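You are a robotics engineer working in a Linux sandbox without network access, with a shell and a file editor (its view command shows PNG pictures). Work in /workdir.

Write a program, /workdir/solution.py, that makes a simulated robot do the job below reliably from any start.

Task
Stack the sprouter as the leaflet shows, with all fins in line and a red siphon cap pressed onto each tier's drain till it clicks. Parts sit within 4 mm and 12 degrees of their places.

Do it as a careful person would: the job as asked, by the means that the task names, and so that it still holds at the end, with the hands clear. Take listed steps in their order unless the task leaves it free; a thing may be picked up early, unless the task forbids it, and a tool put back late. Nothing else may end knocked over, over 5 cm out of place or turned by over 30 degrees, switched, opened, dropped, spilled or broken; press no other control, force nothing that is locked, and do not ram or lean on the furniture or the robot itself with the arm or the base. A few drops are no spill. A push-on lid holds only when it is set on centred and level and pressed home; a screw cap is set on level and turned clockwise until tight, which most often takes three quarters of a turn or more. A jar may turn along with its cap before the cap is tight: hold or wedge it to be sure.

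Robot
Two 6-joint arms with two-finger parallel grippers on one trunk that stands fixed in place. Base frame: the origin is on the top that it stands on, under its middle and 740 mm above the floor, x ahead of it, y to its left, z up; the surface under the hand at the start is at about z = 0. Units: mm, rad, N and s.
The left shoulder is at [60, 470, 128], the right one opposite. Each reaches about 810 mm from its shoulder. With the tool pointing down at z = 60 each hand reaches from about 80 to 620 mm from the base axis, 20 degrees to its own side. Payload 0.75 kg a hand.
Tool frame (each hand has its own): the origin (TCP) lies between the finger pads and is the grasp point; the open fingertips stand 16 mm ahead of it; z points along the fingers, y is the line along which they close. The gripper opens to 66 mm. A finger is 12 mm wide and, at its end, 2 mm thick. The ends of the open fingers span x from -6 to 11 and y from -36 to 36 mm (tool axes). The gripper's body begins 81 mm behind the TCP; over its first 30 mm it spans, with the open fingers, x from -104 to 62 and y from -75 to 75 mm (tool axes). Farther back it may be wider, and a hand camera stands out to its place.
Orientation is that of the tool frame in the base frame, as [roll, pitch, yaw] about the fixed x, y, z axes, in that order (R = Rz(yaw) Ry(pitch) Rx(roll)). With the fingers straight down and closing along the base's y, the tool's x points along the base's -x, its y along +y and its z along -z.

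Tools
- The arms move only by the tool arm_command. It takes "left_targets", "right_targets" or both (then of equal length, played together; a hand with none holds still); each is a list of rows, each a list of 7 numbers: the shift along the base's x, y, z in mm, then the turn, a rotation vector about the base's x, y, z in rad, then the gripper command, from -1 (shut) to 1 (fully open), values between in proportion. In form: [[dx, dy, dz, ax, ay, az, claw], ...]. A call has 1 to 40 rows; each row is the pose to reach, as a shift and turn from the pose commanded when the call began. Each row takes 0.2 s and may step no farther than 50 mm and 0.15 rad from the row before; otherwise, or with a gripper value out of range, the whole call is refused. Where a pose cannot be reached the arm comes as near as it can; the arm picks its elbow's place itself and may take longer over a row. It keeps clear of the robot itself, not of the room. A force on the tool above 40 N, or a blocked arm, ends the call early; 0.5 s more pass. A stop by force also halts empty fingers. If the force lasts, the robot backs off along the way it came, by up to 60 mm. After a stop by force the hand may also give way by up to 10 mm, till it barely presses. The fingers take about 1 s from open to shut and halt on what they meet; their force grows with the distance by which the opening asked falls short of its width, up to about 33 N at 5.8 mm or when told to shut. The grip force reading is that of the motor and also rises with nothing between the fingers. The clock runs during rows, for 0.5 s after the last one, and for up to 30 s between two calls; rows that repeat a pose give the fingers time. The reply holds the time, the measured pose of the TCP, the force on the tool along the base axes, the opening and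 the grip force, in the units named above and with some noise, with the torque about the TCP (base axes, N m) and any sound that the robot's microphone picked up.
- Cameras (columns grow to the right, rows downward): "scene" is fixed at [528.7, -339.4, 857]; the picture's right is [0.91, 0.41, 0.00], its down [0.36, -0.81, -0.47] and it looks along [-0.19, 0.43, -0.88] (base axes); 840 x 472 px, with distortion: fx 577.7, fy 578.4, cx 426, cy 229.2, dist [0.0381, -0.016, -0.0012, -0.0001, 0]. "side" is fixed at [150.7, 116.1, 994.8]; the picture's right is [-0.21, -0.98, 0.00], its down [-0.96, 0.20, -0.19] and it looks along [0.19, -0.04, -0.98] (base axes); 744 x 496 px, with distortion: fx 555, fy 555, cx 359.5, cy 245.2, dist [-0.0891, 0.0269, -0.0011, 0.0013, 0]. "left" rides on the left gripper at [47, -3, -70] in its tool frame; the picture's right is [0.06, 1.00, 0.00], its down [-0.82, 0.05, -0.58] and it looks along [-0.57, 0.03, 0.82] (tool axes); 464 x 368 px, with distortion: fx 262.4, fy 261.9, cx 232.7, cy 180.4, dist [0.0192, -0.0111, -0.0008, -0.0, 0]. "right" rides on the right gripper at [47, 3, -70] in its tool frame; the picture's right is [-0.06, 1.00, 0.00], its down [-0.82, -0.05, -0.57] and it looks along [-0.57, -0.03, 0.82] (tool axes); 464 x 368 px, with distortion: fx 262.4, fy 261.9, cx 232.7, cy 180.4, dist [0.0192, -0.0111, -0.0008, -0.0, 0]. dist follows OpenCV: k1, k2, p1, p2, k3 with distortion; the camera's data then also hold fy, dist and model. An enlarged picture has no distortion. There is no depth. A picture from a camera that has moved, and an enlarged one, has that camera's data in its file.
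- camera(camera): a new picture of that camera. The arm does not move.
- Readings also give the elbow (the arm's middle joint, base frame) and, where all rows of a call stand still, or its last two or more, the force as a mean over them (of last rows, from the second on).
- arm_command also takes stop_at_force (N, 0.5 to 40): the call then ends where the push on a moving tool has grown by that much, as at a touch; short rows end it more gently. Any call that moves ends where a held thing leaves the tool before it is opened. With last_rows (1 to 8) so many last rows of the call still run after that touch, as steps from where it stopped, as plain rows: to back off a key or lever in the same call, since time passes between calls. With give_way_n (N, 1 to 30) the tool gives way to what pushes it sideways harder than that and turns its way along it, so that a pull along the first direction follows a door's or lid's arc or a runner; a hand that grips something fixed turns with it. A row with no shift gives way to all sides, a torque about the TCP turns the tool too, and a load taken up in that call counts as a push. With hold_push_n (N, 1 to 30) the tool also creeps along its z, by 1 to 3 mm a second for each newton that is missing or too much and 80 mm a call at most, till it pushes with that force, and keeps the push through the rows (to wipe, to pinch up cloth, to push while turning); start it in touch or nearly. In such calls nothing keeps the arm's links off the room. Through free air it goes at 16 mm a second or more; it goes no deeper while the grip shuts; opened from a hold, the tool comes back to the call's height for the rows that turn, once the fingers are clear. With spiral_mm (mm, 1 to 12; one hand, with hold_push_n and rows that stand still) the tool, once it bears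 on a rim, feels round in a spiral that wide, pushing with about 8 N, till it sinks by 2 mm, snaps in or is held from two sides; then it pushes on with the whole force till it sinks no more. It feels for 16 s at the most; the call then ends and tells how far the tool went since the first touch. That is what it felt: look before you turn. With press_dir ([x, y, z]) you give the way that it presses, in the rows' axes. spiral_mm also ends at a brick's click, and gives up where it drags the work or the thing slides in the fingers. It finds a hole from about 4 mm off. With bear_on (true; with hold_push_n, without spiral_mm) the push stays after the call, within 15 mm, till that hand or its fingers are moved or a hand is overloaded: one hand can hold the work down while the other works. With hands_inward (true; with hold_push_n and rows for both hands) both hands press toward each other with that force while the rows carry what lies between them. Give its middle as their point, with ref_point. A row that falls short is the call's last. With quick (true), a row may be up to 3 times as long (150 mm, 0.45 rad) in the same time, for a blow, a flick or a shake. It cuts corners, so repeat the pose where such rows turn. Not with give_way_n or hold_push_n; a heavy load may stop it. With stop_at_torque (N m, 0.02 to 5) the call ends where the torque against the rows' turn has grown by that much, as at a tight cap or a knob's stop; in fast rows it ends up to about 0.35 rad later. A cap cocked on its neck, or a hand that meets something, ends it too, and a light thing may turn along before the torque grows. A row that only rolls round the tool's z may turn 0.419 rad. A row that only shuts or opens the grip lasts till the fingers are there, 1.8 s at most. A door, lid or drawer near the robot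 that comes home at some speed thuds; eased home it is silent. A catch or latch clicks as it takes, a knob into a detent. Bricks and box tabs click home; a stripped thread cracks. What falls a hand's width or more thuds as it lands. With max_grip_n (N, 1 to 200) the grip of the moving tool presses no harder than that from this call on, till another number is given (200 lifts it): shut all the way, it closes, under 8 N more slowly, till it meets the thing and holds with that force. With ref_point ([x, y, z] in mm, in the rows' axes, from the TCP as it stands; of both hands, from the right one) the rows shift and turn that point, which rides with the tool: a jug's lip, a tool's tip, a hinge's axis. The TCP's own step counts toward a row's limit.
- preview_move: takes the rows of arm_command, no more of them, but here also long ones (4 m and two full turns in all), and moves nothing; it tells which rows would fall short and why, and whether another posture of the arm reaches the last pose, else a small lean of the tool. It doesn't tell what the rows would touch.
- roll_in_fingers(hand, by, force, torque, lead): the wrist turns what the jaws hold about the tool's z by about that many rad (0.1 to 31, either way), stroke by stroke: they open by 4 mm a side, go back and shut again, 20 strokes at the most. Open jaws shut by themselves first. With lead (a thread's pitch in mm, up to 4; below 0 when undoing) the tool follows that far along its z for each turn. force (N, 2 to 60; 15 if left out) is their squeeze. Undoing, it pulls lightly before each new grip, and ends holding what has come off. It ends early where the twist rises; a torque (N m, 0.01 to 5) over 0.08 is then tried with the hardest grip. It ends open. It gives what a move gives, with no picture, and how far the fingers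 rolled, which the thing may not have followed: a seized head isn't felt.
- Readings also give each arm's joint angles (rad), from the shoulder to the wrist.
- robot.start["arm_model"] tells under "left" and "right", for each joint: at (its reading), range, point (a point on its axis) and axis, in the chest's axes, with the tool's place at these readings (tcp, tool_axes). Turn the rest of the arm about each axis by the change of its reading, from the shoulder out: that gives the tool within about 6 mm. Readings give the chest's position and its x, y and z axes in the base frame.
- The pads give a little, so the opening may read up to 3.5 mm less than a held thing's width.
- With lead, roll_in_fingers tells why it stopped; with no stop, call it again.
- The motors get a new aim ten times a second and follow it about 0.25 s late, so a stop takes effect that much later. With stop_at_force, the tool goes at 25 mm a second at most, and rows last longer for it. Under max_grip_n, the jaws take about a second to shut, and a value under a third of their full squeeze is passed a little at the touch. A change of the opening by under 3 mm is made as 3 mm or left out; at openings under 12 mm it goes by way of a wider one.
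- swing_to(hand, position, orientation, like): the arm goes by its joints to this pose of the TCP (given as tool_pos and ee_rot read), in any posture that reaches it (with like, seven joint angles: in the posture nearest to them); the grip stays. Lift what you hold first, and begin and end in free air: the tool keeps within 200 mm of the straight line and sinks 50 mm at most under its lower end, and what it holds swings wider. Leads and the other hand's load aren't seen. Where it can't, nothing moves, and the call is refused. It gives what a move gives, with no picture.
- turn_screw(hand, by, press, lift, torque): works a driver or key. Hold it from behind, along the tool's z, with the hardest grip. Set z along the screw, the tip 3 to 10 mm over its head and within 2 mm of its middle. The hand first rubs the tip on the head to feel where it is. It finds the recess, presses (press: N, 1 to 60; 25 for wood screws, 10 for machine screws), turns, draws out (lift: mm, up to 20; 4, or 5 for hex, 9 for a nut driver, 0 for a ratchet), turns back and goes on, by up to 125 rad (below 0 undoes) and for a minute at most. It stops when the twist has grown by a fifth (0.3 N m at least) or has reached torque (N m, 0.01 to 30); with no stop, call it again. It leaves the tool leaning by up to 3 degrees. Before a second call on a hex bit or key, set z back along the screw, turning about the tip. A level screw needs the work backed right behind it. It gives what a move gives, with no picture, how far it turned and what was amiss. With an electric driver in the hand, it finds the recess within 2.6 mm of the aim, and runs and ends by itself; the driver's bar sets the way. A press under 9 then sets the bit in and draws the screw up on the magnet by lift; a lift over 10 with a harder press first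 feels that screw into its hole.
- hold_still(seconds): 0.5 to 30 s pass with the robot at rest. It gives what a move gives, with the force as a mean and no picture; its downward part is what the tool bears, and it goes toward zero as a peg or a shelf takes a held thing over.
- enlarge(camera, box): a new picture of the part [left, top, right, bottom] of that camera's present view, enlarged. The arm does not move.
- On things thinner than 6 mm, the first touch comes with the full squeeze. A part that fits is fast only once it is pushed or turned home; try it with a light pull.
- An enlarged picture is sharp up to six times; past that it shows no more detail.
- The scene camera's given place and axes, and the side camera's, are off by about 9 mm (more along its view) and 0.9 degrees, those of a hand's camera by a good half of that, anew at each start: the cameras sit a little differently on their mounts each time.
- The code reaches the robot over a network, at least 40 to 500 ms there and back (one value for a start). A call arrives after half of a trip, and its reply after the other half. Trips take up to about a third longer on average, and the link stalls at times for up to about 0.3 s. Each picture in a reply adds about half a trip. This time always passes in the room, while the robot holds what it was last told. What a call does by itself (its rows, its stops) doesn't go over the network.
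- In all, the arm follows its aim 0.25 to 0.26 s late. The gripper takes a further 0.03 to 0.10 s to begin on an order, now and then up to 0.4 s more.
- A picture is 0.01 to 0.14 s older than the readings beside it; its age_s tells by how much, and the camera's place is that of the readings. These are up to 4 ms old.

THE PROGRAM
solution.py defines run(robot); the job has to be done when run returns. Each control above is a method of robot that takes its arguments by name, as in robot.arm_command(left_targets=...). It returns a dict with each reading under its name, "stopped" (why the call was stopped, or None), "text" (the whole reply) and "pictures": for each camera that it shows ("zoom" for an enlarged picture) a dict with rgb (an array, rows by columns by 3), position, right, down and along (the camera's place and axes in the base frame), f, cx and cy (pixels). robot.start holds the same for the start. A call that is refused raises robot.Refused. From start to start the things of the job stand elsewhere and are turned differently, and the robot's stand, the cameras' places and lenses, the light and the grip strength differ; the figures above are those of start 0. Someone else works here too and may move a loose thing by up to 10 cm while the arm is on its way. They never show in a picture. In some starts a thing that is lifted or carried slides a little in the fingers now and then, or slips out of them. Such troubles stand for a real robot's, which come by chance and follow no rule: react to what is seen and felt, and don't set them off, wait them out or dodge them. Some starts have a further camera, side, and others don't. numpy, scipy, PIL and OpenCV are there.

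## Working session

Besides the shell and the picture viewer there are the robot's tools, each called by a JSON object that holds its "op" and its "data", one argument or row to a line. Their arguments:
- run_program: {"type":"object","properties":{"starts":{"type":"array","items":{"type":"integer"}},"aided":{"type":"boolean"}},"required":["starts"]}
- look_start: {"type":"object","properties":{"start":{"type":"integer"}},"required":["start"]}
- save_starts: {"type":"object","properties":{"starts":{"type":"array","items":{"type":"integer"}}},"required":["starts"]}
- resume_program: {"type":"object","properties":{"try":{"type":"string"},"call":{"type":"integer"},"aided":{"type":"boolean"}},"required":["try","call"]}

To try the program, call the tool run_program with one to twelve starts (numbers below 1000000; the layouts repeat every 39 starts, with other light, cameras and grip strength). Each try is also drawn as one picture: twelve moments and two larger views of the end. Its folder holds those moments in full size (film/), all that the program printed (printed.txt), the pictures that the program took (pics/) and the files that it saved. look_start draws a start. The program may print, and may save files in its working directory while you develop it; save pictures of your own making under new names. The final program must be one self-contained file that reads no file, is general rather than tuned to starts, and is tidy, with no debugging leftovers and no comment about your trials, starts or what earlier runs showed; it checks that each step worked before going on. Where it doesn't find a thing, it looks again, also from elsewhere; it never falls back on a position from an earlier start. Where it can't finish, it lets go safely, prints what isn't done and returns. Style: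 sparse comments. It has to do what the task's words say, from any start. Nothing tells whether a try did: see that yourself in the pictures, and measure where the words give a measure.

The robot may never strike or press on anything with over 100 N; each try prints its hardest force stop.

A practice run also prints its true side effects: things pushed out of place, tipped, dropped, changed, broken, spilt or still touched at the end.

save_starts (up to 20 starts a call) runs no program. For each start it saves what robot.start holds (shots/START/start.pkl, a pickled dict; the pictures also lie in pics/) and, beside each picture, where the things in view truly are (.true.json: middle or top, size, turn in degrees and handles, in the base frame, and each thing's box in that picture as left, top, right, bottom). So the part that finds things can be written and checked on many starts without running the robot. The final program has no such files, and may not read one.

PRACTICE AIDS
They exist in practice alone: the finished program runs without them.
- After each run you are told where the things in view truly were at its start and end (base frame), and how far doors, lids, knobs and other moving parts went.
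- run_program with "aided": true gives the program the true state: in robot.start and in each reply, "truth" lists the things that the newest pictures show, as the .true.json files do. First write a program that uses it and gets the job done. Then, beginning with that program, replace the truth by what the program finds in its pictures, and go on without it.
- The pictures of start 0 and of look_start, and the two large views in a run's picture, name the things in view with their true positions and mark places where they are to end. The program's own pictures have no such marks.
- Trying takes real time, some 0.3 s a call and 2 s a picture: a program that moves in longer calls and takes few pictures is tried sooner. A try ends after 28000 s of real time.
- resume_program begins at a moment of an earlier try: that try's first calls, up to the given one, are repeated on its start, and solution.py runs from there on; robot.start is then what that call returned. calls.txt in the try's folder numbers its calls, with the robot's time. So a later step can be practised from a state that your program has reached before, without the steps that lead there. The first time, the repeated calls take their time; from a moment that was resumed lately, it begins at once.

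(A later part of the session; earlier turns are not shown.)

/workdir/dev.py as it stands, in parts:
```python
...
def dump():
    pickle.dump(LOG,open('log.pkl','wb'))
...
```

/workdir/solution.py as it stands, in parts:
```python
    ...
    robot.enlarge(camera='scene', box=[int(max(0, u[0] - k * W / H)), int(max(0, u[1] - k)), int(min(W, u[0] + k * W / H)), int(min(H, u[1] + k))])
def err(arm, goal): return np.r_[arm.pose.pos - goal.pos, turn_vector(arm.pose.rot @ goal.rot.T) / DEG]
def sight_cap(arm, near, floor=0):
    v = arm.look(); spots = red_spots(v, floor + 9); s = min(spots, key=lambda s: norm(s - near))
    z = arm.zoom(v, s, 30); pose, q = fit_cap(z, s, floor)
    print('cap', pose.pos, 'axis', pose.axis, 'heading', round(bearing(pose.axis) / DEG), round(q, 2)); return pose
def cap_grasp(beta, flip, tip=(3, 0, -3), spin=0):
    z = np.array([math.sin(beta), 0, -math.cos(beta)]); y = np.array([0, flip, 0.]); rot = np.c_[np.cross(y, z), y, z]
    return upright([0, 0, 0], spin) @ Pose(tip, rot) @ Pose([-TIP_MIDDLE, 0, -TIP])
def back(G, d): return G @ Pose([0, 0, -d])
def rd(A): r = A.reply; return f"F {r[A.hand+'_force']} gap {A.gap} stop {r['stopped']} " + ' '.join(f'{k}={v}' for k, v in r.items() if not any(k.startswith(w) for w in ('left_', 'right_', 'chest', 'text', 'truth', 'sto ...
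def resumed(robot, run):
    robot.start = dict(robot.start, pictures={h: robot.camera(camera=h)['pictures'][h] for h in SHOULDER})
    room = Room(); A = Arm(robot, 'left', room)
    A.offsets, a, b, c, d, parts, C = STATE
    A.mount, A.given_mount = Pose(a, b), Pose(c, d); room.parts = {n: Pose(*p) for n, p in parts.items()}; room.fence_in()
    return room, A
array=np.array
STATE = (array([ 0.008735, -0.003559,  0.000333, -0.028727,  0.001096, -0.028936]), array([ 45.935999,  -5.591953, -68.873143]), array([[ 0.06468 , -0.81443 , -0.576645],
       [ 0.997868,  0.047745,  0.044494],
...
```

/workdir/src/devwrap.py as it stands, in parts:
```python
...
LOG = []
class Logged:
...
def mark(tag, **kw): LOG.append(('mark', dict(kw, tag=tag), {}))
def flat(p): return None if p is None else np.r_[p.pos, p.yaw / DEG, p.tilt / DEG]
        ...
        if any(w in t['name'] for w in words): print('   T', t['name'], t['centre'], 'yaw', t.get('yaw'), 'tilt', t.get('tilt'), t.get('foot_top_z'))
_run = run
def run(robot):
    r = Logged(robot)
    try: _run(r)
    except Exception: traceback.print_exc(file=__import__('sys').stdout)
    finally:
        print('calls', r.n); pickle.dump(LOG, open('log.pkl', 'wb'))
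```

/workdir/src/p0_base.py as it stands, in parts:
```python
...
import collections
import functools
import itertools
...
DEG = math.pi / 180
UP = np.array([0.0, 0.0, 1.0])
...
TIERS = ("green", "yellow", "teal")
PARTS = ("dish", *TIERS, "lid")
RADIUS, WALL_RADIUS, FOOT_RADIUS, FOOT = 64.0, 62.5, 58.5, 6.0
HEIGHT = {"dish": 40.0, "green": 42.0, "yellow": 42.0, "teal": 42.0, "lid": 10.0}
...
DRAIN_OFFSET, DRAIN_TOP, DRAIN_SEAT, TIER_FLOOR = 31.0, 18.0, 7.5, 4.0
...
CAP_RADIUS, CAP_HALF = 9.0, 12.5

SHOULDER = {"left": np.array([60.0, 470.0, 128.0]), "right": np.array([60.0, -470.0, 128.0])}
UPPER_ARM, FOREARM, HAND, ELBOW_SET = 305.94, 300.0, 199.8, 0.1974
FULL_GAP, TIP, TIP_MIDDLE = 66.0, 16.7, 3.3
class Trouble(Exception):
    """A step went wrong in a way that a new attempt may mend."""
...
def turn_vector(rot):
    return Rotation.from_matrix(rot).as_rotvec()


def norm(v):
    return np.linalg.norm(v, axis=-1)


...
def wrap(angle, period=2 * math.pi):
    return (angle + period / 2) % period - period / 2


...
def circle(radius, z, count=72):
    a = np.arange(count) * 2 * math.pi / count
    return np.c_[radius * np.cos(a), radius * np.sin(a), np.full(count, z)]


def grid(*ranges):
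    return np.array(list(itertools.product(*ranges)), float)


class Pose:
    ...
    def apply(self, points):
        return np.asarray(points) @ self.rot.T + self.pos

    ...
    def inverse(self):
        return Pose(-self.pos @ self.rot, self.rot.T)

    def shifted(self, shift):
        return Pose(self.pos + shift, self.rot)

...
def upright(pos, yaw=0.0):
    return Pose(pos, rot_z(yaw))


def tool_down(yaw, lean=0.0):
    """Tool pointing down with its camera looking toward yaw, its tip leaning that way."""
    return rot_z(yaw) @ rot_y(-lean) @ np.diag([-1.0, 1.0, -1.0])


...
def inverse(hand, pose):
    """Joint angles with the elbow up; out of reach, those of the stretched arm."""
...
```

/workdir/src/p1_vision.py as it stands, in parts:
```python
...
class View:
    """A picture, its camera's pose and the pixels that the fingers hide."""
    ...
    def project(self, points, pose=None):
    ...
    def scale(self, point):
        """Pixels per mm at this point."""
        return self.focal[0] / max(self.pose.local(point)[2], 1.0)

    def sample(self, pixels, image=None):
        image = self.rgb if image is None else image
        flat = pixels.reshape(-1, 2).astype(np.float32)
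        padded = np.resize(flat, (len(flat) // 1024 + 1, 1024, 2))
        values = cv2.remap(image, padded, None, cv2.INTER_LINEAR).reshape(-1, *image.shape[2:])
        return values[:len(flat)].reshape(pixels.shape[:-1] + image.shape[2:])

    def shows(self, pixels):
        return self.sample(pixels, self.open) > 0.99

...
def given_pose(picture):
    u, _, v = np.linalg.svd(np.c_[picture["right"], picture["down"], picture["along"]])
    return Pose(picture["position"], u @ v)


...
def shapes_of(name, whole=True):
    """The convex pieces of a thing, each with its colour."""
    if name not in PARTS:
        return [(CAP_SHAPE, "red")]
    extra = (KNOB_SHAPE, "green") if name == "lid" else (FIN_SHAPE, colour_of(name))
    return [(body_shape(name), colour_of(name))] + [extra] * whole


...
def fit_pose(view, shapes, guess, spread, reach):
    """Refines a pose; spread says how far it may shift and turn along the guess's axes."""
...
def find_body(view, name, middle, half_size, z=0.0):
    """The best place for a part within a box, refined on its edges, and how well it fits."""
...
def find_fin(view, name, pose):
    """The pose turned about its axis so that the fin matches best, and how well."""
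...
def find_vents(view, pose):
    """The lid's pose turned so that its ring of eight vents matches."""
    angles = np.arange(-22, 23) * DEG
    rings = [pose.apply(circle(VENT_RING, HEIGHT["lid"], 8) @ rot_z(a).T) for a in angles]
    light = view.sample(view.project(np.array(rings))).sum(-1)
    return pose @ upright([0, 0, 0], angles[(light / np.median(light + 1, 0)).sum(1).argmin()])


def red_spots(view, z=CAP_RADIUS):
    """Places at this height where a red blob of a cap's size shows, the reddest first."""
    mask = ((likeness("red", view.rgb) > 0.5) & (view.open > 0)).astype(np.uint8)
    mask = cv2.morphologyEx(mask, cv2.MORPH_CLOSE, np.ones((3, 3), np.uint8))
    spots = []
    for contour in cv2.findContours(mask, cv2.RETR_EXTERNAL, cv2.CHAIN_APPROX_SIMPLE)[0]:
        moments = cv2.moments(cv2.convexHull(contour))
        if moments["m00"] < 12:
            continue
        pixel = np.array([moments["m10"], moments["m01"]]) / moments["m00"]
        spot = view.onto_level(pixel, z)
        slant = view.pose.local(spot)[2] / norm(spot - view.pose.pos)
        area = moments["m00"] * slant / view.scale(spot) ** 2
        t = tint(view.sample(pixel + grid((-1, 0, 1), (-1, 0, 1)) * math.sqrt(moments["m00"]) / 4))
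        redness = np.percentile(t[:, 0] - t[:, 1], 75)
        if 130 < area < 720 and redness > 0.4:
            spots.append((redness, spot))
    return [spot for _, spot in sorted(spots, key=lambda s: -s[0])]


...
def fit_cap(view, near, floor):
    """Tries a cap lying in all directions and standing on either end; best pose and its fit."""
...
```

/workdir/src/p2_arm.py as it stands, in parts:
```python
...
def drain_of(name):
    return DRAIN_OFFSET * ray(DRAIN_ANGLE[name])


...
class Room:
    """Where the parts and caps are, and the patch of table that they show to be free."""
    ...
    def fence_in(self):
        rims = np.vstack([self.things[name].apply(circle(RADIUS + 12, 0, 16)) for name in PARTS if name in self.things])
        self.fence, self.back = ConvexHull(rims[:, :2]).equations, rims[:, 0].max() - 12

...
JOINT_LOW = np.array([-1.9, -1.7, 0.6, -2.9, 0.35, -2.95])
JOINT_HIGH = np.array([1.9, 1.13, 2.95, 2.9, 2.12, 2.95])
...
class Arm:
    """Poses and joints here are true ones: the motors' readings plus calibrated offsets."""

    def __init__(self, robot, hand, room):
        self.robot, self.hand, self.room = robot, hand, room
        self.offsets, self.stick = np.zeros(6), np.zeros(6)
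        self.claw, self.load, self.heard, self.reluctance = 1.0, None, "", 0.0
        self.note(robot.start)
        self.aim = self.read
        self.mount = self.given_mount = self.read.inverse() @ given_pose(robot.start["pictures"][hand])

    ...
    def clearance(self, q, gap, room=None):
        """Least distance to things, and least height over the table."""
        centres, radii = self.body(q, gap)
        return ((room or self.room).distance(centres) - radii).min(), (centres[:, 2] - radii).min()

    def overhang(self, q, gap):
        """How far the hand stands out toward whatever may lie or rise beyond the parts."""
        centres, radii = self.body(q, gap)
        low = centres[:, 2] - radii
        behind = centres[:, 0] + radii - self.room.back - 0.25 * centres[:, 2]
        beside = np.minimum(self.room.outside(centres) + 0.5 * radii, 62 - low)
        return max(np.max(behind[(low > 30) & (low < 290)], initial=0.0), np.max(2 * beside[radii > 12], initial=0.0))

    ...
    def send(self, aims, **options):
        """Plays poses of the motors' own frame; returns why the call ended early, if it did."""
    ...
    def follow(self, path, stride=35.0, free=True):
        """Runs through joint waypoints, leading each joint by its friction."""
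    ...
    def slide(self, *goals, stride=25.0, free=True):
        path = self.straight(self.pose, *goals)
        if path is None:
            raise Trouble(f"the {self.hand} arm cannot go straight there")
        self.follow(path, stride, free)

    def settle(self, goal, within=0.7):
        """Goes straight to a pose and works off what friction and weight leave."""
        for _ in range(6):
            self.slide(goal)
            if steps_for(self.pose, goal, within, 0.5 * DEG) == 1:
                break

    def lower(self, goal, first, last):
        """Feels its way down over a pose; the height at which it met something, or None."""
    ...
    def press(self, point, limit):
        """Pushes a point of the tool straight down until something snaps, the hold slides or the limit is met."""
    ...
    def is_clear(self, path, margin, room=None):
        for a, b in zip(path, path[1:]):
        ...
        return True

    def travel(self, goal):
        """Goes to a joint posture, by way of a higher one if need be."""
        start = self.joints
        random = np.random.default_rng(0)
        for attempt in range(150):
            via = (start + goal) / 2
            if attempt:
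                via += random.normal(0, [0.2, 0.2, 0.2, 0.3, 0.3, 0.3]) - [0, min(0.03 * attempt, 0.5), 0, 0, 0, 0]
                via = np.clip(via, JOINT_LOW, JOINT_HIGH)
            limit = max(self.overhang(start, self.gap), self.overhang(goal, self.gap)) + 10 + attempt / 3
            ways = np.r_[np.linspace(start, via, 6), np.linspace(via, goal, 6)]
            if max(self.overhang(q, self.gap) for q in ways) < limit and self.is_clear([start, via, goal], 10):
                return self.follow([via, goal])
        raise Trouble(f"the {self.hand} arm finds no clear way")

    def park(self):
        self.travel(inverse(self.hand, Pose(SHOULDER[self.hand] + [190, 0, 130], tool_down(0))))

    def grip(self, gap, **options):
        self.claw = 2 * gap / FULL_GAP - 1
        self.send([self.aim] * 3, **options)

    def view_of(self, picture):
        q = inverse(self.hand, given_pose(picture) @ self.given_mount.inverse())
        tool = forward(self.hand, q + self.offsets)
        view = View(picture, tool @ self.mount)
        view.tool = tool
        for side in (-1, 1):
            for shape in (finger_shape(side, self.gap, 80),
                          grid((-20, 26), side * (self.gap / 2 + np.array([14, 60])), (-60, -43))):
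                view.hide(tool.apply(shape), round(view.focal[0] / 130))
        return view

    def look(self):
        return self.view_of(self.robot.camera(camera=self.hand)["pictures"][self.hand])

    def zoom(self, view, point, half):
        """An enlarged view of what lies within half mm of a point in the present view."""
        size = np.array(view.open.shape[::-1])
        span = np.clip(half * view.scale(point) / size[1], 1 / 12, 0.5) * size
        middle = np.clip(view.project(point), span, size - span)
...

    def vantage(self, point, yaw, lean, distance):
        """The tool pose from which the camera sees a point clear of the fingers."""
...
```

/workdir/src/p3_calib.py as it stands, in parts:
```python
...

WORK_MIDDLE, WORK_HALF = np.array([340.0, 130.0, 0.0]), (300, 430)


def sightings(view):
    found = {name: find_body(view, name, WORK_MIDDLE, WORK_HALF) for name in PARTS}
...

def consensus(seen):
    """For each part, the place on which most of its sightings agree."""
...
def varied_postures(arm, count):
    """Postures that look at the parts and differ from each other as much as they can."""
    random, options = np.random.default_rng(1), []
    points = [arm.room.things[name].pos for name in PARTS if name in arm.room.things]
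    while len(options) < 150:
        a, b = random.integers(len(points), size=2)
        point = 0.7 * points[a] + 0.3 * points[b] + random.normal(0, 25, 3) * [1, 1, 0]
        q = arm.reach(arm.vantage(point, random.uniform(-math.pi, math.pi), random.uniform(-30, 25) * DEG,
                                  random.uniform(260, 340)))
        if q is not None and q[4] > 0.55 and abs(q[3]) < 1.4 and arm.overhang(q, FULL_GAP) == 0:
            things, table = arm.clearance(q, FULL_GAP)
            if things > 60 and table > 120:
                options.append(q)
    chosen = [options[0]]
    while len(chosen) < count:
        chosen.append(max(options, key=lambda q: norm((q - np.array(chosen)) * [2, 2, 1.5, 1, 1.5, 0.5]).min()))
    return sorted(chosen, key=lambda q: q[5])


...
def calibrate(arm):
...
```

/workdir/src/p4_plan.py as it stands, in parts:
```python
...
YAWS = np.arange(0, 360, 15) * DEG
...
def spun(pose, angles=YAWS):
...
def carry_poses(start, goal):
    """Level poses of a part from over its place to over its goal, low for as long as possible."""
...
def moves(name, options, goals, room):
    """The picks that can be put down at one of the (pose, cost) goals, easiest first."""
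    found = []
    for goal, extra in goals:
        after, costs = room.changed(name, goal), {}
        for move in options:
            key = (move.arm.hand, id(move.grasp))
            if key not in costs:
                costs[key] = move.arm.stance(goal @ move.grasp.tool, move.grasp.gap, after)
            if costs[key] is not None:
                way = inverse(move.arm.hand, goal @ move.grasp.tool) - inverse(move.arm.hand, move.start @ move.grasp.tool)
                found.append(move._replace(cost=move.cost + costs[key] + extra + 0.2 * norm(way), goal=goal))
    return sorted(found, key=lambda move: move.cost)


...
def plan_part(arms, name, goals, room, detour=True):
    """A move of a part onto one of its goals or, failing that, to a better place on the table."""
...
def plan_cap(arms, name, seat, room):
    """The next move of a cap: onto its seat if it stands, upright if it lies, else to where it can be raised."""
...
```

```bash
cd /workdir
python3 - <<'E'
s=open('src/p2_arm.py').read()
a=s.index('    def travel');b=s.index('    def view_of')
s=s[:a]+'''    def travel(self, goal):
        """Goes to a joint posture, by way of a higher one if need be."""
        start, random = self.joints, np.random.default_rng(0)
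        margin = min(12, *(self.clearance(q, self.gap)[0] - 2 for q in (start, goal)))
        limit = max(self.overhang(q, self.gap) for q in (start, goal)) + 3
        for attempt in range(200):
            via = (start + goal) / 2
            if attempt:
                via += random.normal(0, [0.2, 0.2, 0.2, 0.3, 0.3, 0.3]) - [0, min(0.03 * attempt, 0.5), 0, 0, 0, 0]
                via = np.clip(via, JOINT_LOW, JOINT_HIGH)
            way = np.r_[np.linspace(start, via, 9), np.linspace(via, goal, 9)]
            if all(self.overhang(q, self.gap) < limit + attempt / 10 for q in way):
                if self.is_clear([start, via, goal], margin):
                    self.parked = False
                    return self.follow([via, goal])
        raise Trouble(f"the {self.hand} arm finds no clear way")

    def headroom(self, pose):
        """The pose raised as far as is useful and within reach."""
        raised = [pose.shifted(rise * UP) for rise in (85, 70, 55, 45, 30, 15, 5)]
        return next((p for p in raised if self.reach(p) is not None), raised[-1])

    def approach(self, pose, rise):
        self.travel(inverse(self.hand, self.headroom(pose)))
        self.settle(pose.shifted(rise * UP), 1.5)

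    def withdraw(self):
        self.slide(self.headroom(self.pose))

    def park(self):
        if not self.parked:
            self.claw = 1.0
            self.travel(inverse(self.hand, Pose(SHOULDER[self.hand] + [190, 0, 130], tool_down(0))))
            self.parked = True

    def set_opening(self, gap):
        self.claw = 2 * gap / FULL_GAP - 1

    def grip(self, gap):
        self.set_opening(gap)
        self.send([self.aim] * 3)

'''+s[b:]
s=s.replace('self.claw, self.load, self.heard, self.reluctance = 1.0, None, "", 0.0','self.claw, self.load, self.heard, self.reluctance, self.parked = 1.0, None, "", 0.0, False')
s+='''
    def view_from_above(self, point, distance, unlike=()):
        """Takes the camera over a point, by preference from another side than the given postures."""
        options, now = [], self.joints
        for yaw, lean, nearer in itertools.product(range(0, 360, 20), (-12, 0, 12, 24, 36), (1, 0.85, 0.7)):
            q = self.reach(self.vantage(point, yaw * DEG, lean * DEG, distance * nearer))
            if q is not None:
                repeats = sum(max(1.5 - norm(q - other), 0) for other in unlike)
                options.append((0.3 * norm(q - now) + max(lean, 0) / 15 + 8 * (1 - nearer) + 3 * repeats, q))
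        options = [(cost + 0.2 * self.overhang(q, FULL_GAP), q) for cost, q in sorted(options, key=lambda o: o[0])
                   if min(self.clearance(q, FULL_GAP)) > 30]
        if not options:
            raise Trouble(f"the {self.hand} arm cannot look there")
        self.claw = 1.0
        self.travel(min(options, key=lambda o: o[0])[1])
        return self.look()
'''
open('src/p2_arm.py','w').write(s)
s=open('src/p1_vision.py').read()
s=s.replace('''def red_spots''','''def find_bore(view, near):
    """The middle of the drain's dark bore on the level of near, or None."""
    places = near + grid(*[np.arange(-6, 6.01, 0.2)] * 2, [0])
    light = np.log(view.rgb.sum(-1) + 20)
    ring, disc = (view.project(places[:, None] + circle(radius, 0, 12)) for radius in (2.9, 1.5))
    score = np.sort(view.sample(ring, light), 1)[:, 2] - np.sort(view.sample(disc, light), 1)[:, -2]
    score *= view.shows(disc).all(1)
    if score.max() < 0.2:
        return None
    weights = np.maximum(score - 0.7 * score.max(), 0) * (norm(places - places[score.argmax()]) < 2)
    return np.average(places, 0, weights)


def red_spots''')
open('src/p1_vision.py','w').write(s)
E
cat > src/p5_job.py <<'E'


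# ---------------------------------------------------------------- the job

def level(pose, z):
    return upright([*pose.pos[:2], z], pose.yaw)


def nest_height(name):
    return sum(HEIGHT[below] - FOOT for below in PARTS[:PARTS.index(name)])


class Job:
    def __init__(self, robot):
        self.robot, self.room = robot, Room()
        self.things = self.room.things
        self.arms = [Arm(robot, hand, self.room) for hand in SHOULDER]
        self.stacked, self.capped, self.names = ["dish"], [], (f"cap {k}" for k in itertools.count())
        self.carrying = None

    def use(self, arm):
        for other in self.arms:
            other.reluctance = float(other is not arm)
            if other is not arm:
                other.park()
        return arm

    def nearest_arm(self, point):
        return min(self.arms, key=lambda arm: norm(SHOULDER[arm.hand] - point) + 90 * arm.reluctance)

    def fixed_views(self):
        names = [name for name in ("scene", "side") if name in self.robot.start["pictures"]]
        pictures = [self.robot.camera(camera=name)["pictures"][name] for name in names]
        return [View(picture, given_pose(picture)) for picture in pictures]

    # ------------------------------------------------------------ finding and measuring

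    def prepare(self):
        self.room.fence_in()
        for arm in self.arms:
            arm.park()
        views = self.fixed_views()
        self.things.update(consensus([sightings(view) for view in views]))
        self.room.fence_in()
        for arm in self.arms[::-1]:
            seen, parts = calibrate(self.use(arm))
            note("calibrated", arm.hand, len(seen), arm.offsets / DEG, list(parts))
            views += seen
            self.things.update(parts)
            self.room.fence_in()
        for name in set(PARTS[:4]) & set(self.things):
            self.things[name] = max((find_fin(view, name, self.things[name]) for view in views[-6:]),
                                    key=lambda found: found[1])[0]
        self.note_caps(views)

    def loose_caps(self):
        return [name for name in self.things if name not in PARTS and name not in self.capped]

    def note_caps(self, views):
        """Takes red spots on which the views agree for caps, to be confirmed from close by."""
        spots = [spot for view in views for spot in red_spots(view)
                 if np.all(np.abs(spot - WORK_MIDDLE)[:2] < np.add(WORK_HALF, 60))]
        for name in self.loose_caps():
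            del self.things[name]
        while spots and len(self.loose_caps()) < 3 - len(self.capped):
            group = max(([s for s in spots if norm(s - spot) < 22] for spot in spots), key=len)
            middle = np.median(group, 0)
            spots = [s for s in spots if norm(s - middle) >= 30]
            self.things[next(self.names)] = upright(middle)
            note("cap spot", middle, len(group))

    def follow_moves(self, view):
        """Notes loose parts that now stand elsewhere."""
        for name in [name for name in PARTS if name in self.things and name not in self.stacked[1:]]:
            old = self.things[name]
            if old.pos[2] < 10 and (name != "dish" or len(self.stacked) == 1):
                pose, fit = find_body(view, name, old.pos, (130, 130))
                if fit > 0.6 and norm(pose.pos - old.pos) > 12:
                    self.things[name] = level(pose if name == "lid" else find_fin(view, name, pose)[0], 0)
                    note("moved", name, flat(self.things[name]))

    def search(self, name):
        """Looks for a part all over the table."""
        for view in self.survey():
            pose, fit = find_body(view, name, WORK_MIDDLE, WORK_HALF)
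            if fit > 0.55:
                self.things[name] = level(pose, 0)
                return
        raise Trouble(f"the {name} part is not to be seen")

    def survey(self):
        for arm in self.arms:
            arm.park()
        yield from self.fixed_views()
        for y, x in itertools.product((-130, 30, 190, 350, 490), (200, 360, 510)):
            point = np.array([x, y, 0.0])
            with contextlib.suppress(Trouble):
                yield self.use(self.nearest_arm(point)).view_from_above(point, 330)

    def inspect_part(self, arm, name):
        """Measures a part from above; the pose is as seen, tilted or not."""
        tried = []
        for attempt in range(5):
            guess = self.things[name]
            view = self.use(arm).view_from_above(guess.pos + 25 * UP, 260, tried)
            self.follow_moves(view)
            pose, fit = find_body(view, name, self.things[name].pos, (60, 60), guess.pos[2])
            if fit > 0.45 and norm(pose.pos - guess.pos) > 30:
                self.things[name] = level(pose, guess.pos[2])
                continue
            tried.append(arm.joints)
            if fit > 0.45:
                view = arm.zoom(view, pose.pos + 25 * UP, 105)
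                pose, fin = (find_vents(view, pose), 1) if name == "lid" else find_fin(view, name, pose)
                seen, fit = fit_pose(view, shapes_of(name), pose, [3, 3, 3, 0.05, 0.05, 0.05 * (name != "lid") + 1e-6], 6)
                flat_, _ = fit_pose(view, shapes_of(name), level(seen, guess.pos[2]),
                                    [2, 2, 1e-3, 1e-6, 1e-6, 0.03 * (name != "lid") + 1e-6], 3)
                note("inspect", name, flat(seen), flat(flat_), round(fit, 2), round(fin, 2))
                if fit > 0.5 and fin > 0.35:
                    self.things[name] = flat_ if seen.tilt < 1.8 * DEG and abs(seen.pos[2] - guess.pos[2]) < 3 else seen
                    return seen
            elif attempt >= 1:
                break
        self.search(name)
        raise Trouble(f"the {name} part is not where it was")

    def floor_under(self, point):
        floors = [pose.pos[2] + (HEIGHT[name] if name == "lid" else TIER_FLOOR) for name, pose in self.things.items()
                  if name in PARTS and norm((pose.pos - point)[:2]) < RADIUS]
        return max(floors, default=0.0)

    def inspect_cap(self, arm, name):
        tried = []
        for _ in range(3):
            near = self.things[name].pos
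            floor = self.floor_under(near)
            view = self.use(arm).view_from_above(near, 210, tried)
            self.follow_moves(view)
            others = [self.things[other].pos for other in self.things if other not in PARTS and other != name]
            spots = [s for s in red_spots(view, floor + CAP_RADIUS)
                     if norm(s - near) < 135 and all(norm(s - other) > 17 for other in others)]
            spot = min(spots, key=lambda s: norm(s - near), default=None)
            if spot is not None and norm(spot - near) > 35:
                self.things[name] = upright(spot)
                continue
            tried.append(arm.joints)
            if spot is not None:
                pose, fit = fit_cap(arm.zoom(view, spot, 28), spot, floor)
                note("inspect", name, flat(pose), pose and pose.axis, round(fit, 2))
                if fit > 0.55:
                    self.things[name] = pose
                    return
        del self.things[name]
        raise Trouble("a cap is not where it was")

    def confirm(self, arm, name, pose):
        """A last look from close by; the refined pose."""
        view = arm.look()
        if name in PARTS:
            spread, reach = [1.5, 1.5, 0.3, 1e-3, 1e-3, 1e-3], 3 * view.scale(pose.pos)
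        else:
            view = arm.zoom(view, pose.pos, 28)
            spread, reach = [*(0.3 + 2 * np.abs(np.cross(pose.rot[2], UP[None].repeat(3, 0) * 0 + np.eye(3))).sum(1) / 1), 1e-3, 1e-3, 1e-3], 3 * view.scale(pose.pos)
            spread[:3] = 2.3 - 2 * np.abs(pose.rot[2])
        seen, fit = fit_pose(view, shapes_of(name), pose, spread, reach)
        note("confirm", name, seen.pos - pose.pos, round(fit, 2))
        if fit < 0.35 or norm(seen.pos - pose.pos) > 4:
            raise Trouble(f"the {name} has moved")
        return seen

    # ------------------------------------------------------------ handling

    def pick(self, name, move):
        arm, grasp = self.use(move.arm), move.grasp
        arm.set_opening(grasp.gap)
        arm.approach(move.start @ grasp.tool, 42)
        start = self.confirm(arm, name, move.start)
        hold = start @ grasp.tool
        arm.settle(hold.shifted(10 * UP), 1.2)
        arm.settle(hold)
        arm.grip(0)
        note("gripped", name, arm.gap, err(arm, hold))
        if not max(grasp.width - 4, 0.8) < arm.gap < grasp.width + 1.5:
            raise Trouble(f"the {name} is not in the fingers")
        del self.things[name]
        self.carrying = (name, move._replace(start=start))
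        arm.hold(name, grasp.tool.inverse())

    def release(self, pose):
        name, move = self.carrying
        move.arm.grip(move.grasp.gap)
        move.arm.load, self.carrying, self.things[name] = None, None, pose
        move.arm.withdraw()

    def put_down(self, goal):
        name, move = self.carrying
        arm, tool = move.arm, goal @ move.grasp.tool
        arm.settle(tool.shifted(11 * UP), 0.6)
        met = arm.lower(tool, 5, -4)
        note("put down", name, met, err(arm, tool))
        arm.slide(arm.pose.shifted(0.5 * UP), free=False)
        self.release(goal)

    def carry_part(self, goal):
        name, move = self.carrying
        arm, tool = move.arm, move.grasp.tool
        poses = [pose @ tool for pose in carry_poses(arm.pose @ tool.inverse(), goal)]
        arm.slide(poses[0], stride=15)
        spy(self, arm, name)
        arm.slide(*poses[1:])
        spy(self, arm, name)

    def carry_cap(self, goal, rise):
        name, move = self.carrying
        move.arm.withdraw()
        spy(self, move.arm, name)
        move.arm.approach(goal @ move.grasp.tool, rise)
        spy(self, move.arm, name)

    def recover(self):
        """Puts back whatever is still held and gets the hand clear."""
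        arm = next((arm for arm in self.arms if not arm.parked), None)
        if self.carrying:
            name, move = self.carrying
            if arm.gap > max(move.grasp.width - 4, 0.8):
                self.carry_part(move.start) if name in PARTS else self.carry_cap(move.start, 20)
                return self.put_down(move.start)
            self.things[name] = level(arm.pose @ move.grasp.tool.inverse(), 0 if name in PARTS else CAP_RADIUS)
            arm.load, self.carrying = None, None
        if arm:
            arm.grip(max(arm.gap + 12, 22) if arm.claw == -1 else arm.gap)
            arm.withdraw()

    def attempt(self, step, *arguments, tries):
        """Repeats a step, which returns True once it has seen that it is done."""
        for _ in range(tries):
            try:
                if step(*arguments):
                    return
            except Trouble as trouble:
                print(f"Trying again: {trouble}.")
                self.recover()
        raise Trouble("too many attempts")

    # ------------------------------------------------------------ steps

    def goals_for(self, name):
        goal = level(self.things[self.stacked[-1]], nest_height(name))
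        return spun(goal, YAWS[::3]) if name == "lid" else [goal]

    def stack_part(self, name):
        below = self.stacked[-1]
        for missing in {name, below} - set(self.things):
            self.search(missing)
        move = plan_part(self.arms, name, self.goals_for(name), self.room)
        arm = move.arm if move else self.nearest_arm(self.things[name].pos)
        if self.things[name].pos[2] < 15 and (move is None or move.goal.pos[2] > 15):
            self.inspect_part(arm, below)
        self.inspect_part(arm, name)
        move = plan_part([arm], name, self.goals_for(name), self.room) if move is None or move.goal.pos[2] > 15 else plan_part(self.arms, name, self.goals_for(name), self.room)
        if move is None:
            raise Trouble(f"no way to carry the {name}")
        note("plan", name, arm.hand, round(move.cost, 1), flat(move.start @ move.grasp.tool), flat(move.goal))
        self.pick(name, move)
        self.carry_part(move.goal)
        self.put_down(move.goal)
        if move.goal.pos[2] < 15:
            return False
        seen = self.inspect_part(arm, name)
        off = move.goal.inverse() @ seen
        note("placed", name, flat(off))
        spy(self, arm, name)
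        if norm(off.pos[:2]) < 3.5 and abs(off.pos[2]) < 3 and off.tilt < 1.8 * DEG and abs(wrap(off.yaw, math.pi / 4 if name == "lid" else 2 * math.pi)) < 5 * DEG:
            self.stacked.append(name)
            return True
        return False

    def seat_of(self, tier):
        return self.things[tier] @ Pose(drain_of(tier) + (DRAIN_SEAT + CAP_HALF) * UP)

    def cap_tier(self, tier):
        if not self.loose_caps():
            views = []
            for view in self.survey():
                views.append(view)
                self.note_caps(views[-1:])
                if self.loose_caps():
                    break
            return False
        seat = self.seat_of(tier)
        name = min(self.loose_caps(), key=lambda cap: norm(self.things[cap].pos - SHOULDER["left"]) - 1000 * (cap == getattr(self, "current", None)))
        self.current = name
        self.inspect_cap(self.nearest_arm(self.things[name].pos), name)
        looker = next(arm for arm in self.arms if not arm.parked)
        move = plan_cap(self.arms, name, seat, self.room)
        if move and move.arm is not looker:
            self.inspect_cap(move.arm, name)
            move = plan_cap([move.arm], name, seat, self.room) if move.goal.pos[2] > 20 else plan_cap(self.arms, name, seat, self.room)
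        if move is None:
            raise Trouble("no way to take the cap")
        note("plan", name, move.arm.hand, round(move.cost, 1), flat(move.start @ move.grasp.tool), flat(move.goal))
        self.pick(name, move)
        if move.goal.pos[2] < 20:
            self.carry_cap(move.goal, 25)
            self.put_down(move.goal)
            return False
        return self.insert(tier)

    def insert(self, tier):
        name, move = self.carrying
        arm, tool, seat = move.arm, move.grasp.tool, move.goal
        top = seat.pos + (DRAIN_TOP - DRAIN_SEAT - CAP_HALF) * UP
        self.carry_cap(seat, 42)
        bore = find_bore(arm.zoom(arm.look(), top + 10 * UP, 32), top)
        note("bore", None if bore is None else bore - top)
        if bore is None:
            raise Trouble("the drain is not to be seen")
        seat = seat.shifted(bore - top)
        arm.settle((seat @ tool).shifted(15 * UP), 0.6)
        met = arm.lower(seat @ tool, 9, -6)
        note("met", met, err(arm, seat @ tool))
        if met is None or met > 5:
            arm.slide((seat @ tool).shifted(30 * UP))
            raise Trouble("the cap missed the drain")
        arm.press(tool.inverse().pos, 28)
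        snapped = "snap" in arm.heard
        note("pressed", arm.heard, err(arm, seat @ tool))
        self.release(seat)
        spy(self, arm, name)
        if snapped:
            self.capped.append(name)
        return snapped

    def work(self):
        self.prepare()
        for tier in TIERS:
            self.attempt(self.stack_part, tier, tries=6)
            self.attempt(self.cap_tier, tier, tries=12)
        self.attempt(self.stack_part, "lid", tries=6)


def run(robot):
    job = Job(robot)
    try:
        job.work()
        print("The sprouter is stacked.")
    except Trouble as trouble:
        print(f"Not finished: {trouble}.")
    for arm in job.arms:
        arm.park()
E
python3 - <<'E'
s=open('/workdir/src/p2_arm.py').read()
s=s.replace('''        rims = np.vstack([self.things[name].apply(circle(RADIUS + 12, 0, 16)) for name in PARTS if name in self.things])
''','''        middles = [WORK_MIDDLE] + [self.things[name].pos for name in PARTS if name in self.things]
        rims = np.vstack([middle + circle(RADIUS + 12, 0, 16) for middle in middles])
''')
open('/workdir/src/p2_arm.py','w').write(s)
s=open('/workdir/src/p3_calib.py').read()
s=s.replace("points = [arm.room","points = [WORK_MIDDLE] + [arm.room").replace("WORK_MIDDLE, WORK_HALF = np.array([340.0, 130.0, 0.0]), (300, 430)\n\n\n","")
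open('/workdir/src/p3_calib.py','w').write(s)
s=open('/workdir/src/p0_base.py').read()
s=s.replace("import functools","import contextlib\nimport functools").replace("SHOULDER = {","WORK_MIDDLE, WORK_HALF = np.array([340.0, 130.0, 0.0]), (300, 430)\nSHOULDER = {")
open('/workdir/src/p0_base.py','w').write(s)
s=open('/workdir/src/devwrap.py').read()
s=s.replace("_run = run","""def err(arm, goal): return np.r_[arm.pose.pos - goal.pos, turn_vector(arm.pose.rot @ goal.rot.T) / DEG]
NOTES = []; ROBOT = [None]
def note(*a):
    NOTES.append(f'[{ROBOT[0].n}] ' + ' '.join(str(np.round(x, 1) if isinstance(x, np.ndarray) else round(float(x), 2) if isinstance(x, float) else x) for x in a))
def print(*a, _p=print, **k):
    NOTES.append(f'[{ROBOT[0].n}] ' + ' '.join(map(str, a))); _p(*a, **k)
def spy(job, arm, name):
    if job.robot.truth is None: return
    v = arm.look()
    if name not in PARTS and job.carrying: arm.zoom(v, arm.pose.apply([3, 0, 12]), 25)
    job.robot.camera(camera='scene')
    held = job.carrying and job.carrying[1].grasp.tool.inverse()
    mark('spy', name=name, tool=(arm.pose.pos, arm.pose.rot), held=held and (held.pos, held.rot), hand=arm.hand, gap=arm.gap, offsets=arm.offsets, mount=(arm.mount.pos, arm.mount.rot), given=(arm.given_mount.pos, arm.given_mount.rot))
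    word = {'green': 'wheat', 'yellow': 'lentil', 'teal': 'radish', 'lid': 'lid'}.get(name, 'cap'); where = (arm.pose @ held).pos if held else job.things[name].pos
    T = [t for t in job.robot.truth if word in t['name']]
    if T:
        t = min(T, key=lambda t: norm(np.array(t['centre']) - where)); note('   spy', name, where, 'true', t['centre'], t['yaw'], 'tilt', t['tilt'], t['foot_top_z'], 'gap', arm.gap)
_run = run""").replace("r = Logged(robot)","r = ROBOT[0] = Logged(robot)").replace("pickle.dump(LOG, open('log.pkl', 'wb'))","pickle.dump(LOG, open('log.pkl', 'wb')); open('notes.txt', 'w').write('\\n'.join(NOTES) + '\\n')")
open('/workdir/src/devwrap.py','w').write(s)
E
./build.sh dev; python3 -m pyflakes solution.py 2>/dev/null | head
```

```text
1498 solution.py
```

{"op": "run_program", "data": {
  "starts": [2],
  "aided": true
}}

```text
start 2: the program ran to its end; ended at 1210 s after 1075 calls; force stops 0; side effects: none; picture: runs/015_start2/film.png
truly, at the start (base frame, mm): drip dish middle [279.0, 172.0, 20.0], turned -79.0 degrees; wheat tier middle [193.0, -45.0, 21.0], turned -102.0 degrees; lentil tier middle [475.0, 244.0, 21.0], turned -40.0 degrees; radish tier middle [248.0, 411.0, 21.0], turned -179.0 degrees; sprouter lid middle [474.0, 40.0, 17.0], turned -96.0 degrees; siphon cap middle [405.0, -109.0, 9.0], turned -132.0 degrees; siphon cap middle [467.0, -90.0, 9.0], turned 23.0 degrees; siphon cap middle [507.0, 427.0, 9.0], turned -128.0 degrees; pineapple cube middle [319.0, -205.0, 25.0], turned -89.0 degrees; apple wedge middle [253.0, -202.0, 18.0], turned -68.0 degrees; carrot stub middle [382.0, -204.0, 19.0], turned -89.0 degrees; cucumber round middle [445.0, -202.0, 24.0], turned -69.0 degrees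; pineapple cube middle [318.0, -276.0, 25.0], turned -66.0 degrees; apple wedge middle [253.0, -276.0, 18.0], turned -108.0 degrees; carrot stub middle [381.0, -275.0, 19.0], turned -111.0 degrees; shallow foil pan middle [382.0, -275.0, 11.0], turned -90.0 degrees
truly, at the end (base frame, mm): drip dish middle [279.0, 173.0, 20.0], turned -79.0 degrees; wheat tier middle [280.0, 172.0, 54.0], turned -79.0 degrees; lentil tier middle [286.0, 170.0, 89.0], turned 41.0 degrees; radish tier middle [248.0, 411.0, 21.0], turned -179.0 degrees; sprouter lid middle [474.0, 40.0, 17.0], turned -96.0 degrees; siphon cap middle [329.0, 23.0, 13.0], turned 163.0 degrees; siphon cap middle [467.0, -90.0, 9.0], turned 23.0 degrees; siphon cap middle [321.0, 180.0, 53.0], turned 67.0 degrees; apple wedge middle [256.0, -347.0, 18.0], turned -109.0 degrees; pineapple cube middle [316.0, -345.0, 25.0], turned -105.0 degrees; week box middle [324.0, -600.0, 30.0], turned -90.0 degrees; carrot stub middle [382.0, -345.0, 19.0], turned -70.0 degrees; apple wedge middle [253.0, -276.0, 18.0], turned -108.0 degrees; pineapple cube middle [318.0, -276.0, 25.0], turned -66.0 degrees; cucumber round middle [445.0, -347.0, 24.0], turned -70.0 degrees; carrot stub middle [381.0, -275.0, 19.0], turned -111.0 degrees
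Trying again: the cap missed the drain.
Trying again: the cap missed the drain.
Not finished: too many attempts.
calls 1075
```

```bash
cd /workdir; ls; ls runs | tail -5; wc -l src/*
```

```text
__pycache__
build.sh
cal.pkl
cam.py
col.py
dev.py
e1.py
e2.py
e3.py
e4.py
e5.py
err0.py
err1.py
f2.py
fing.py
fit0.py
geo.pkl
geo0.py
geo1.py
geo2.py
jgo.py
jl.py
kin.py
lib.py
mont.py
ov.py
pics
runs
shots
solution.py
src
start0
stiff.py
t1.py
t2.py
t3.py
tr.py
v
x0.py
x0s.py
x1.py
zs.py
011_start3
012_start3
013_start3
014_start3
015_start2
   47 src/devwrap.py
  173 src/p0_base.py
  357 src/p1_vision.py
  335 src/p2_arm.py
   90 src/p3_calib.py
  146 src/p4_plan.py
  350 src/p5_job.py
 1498 total
```

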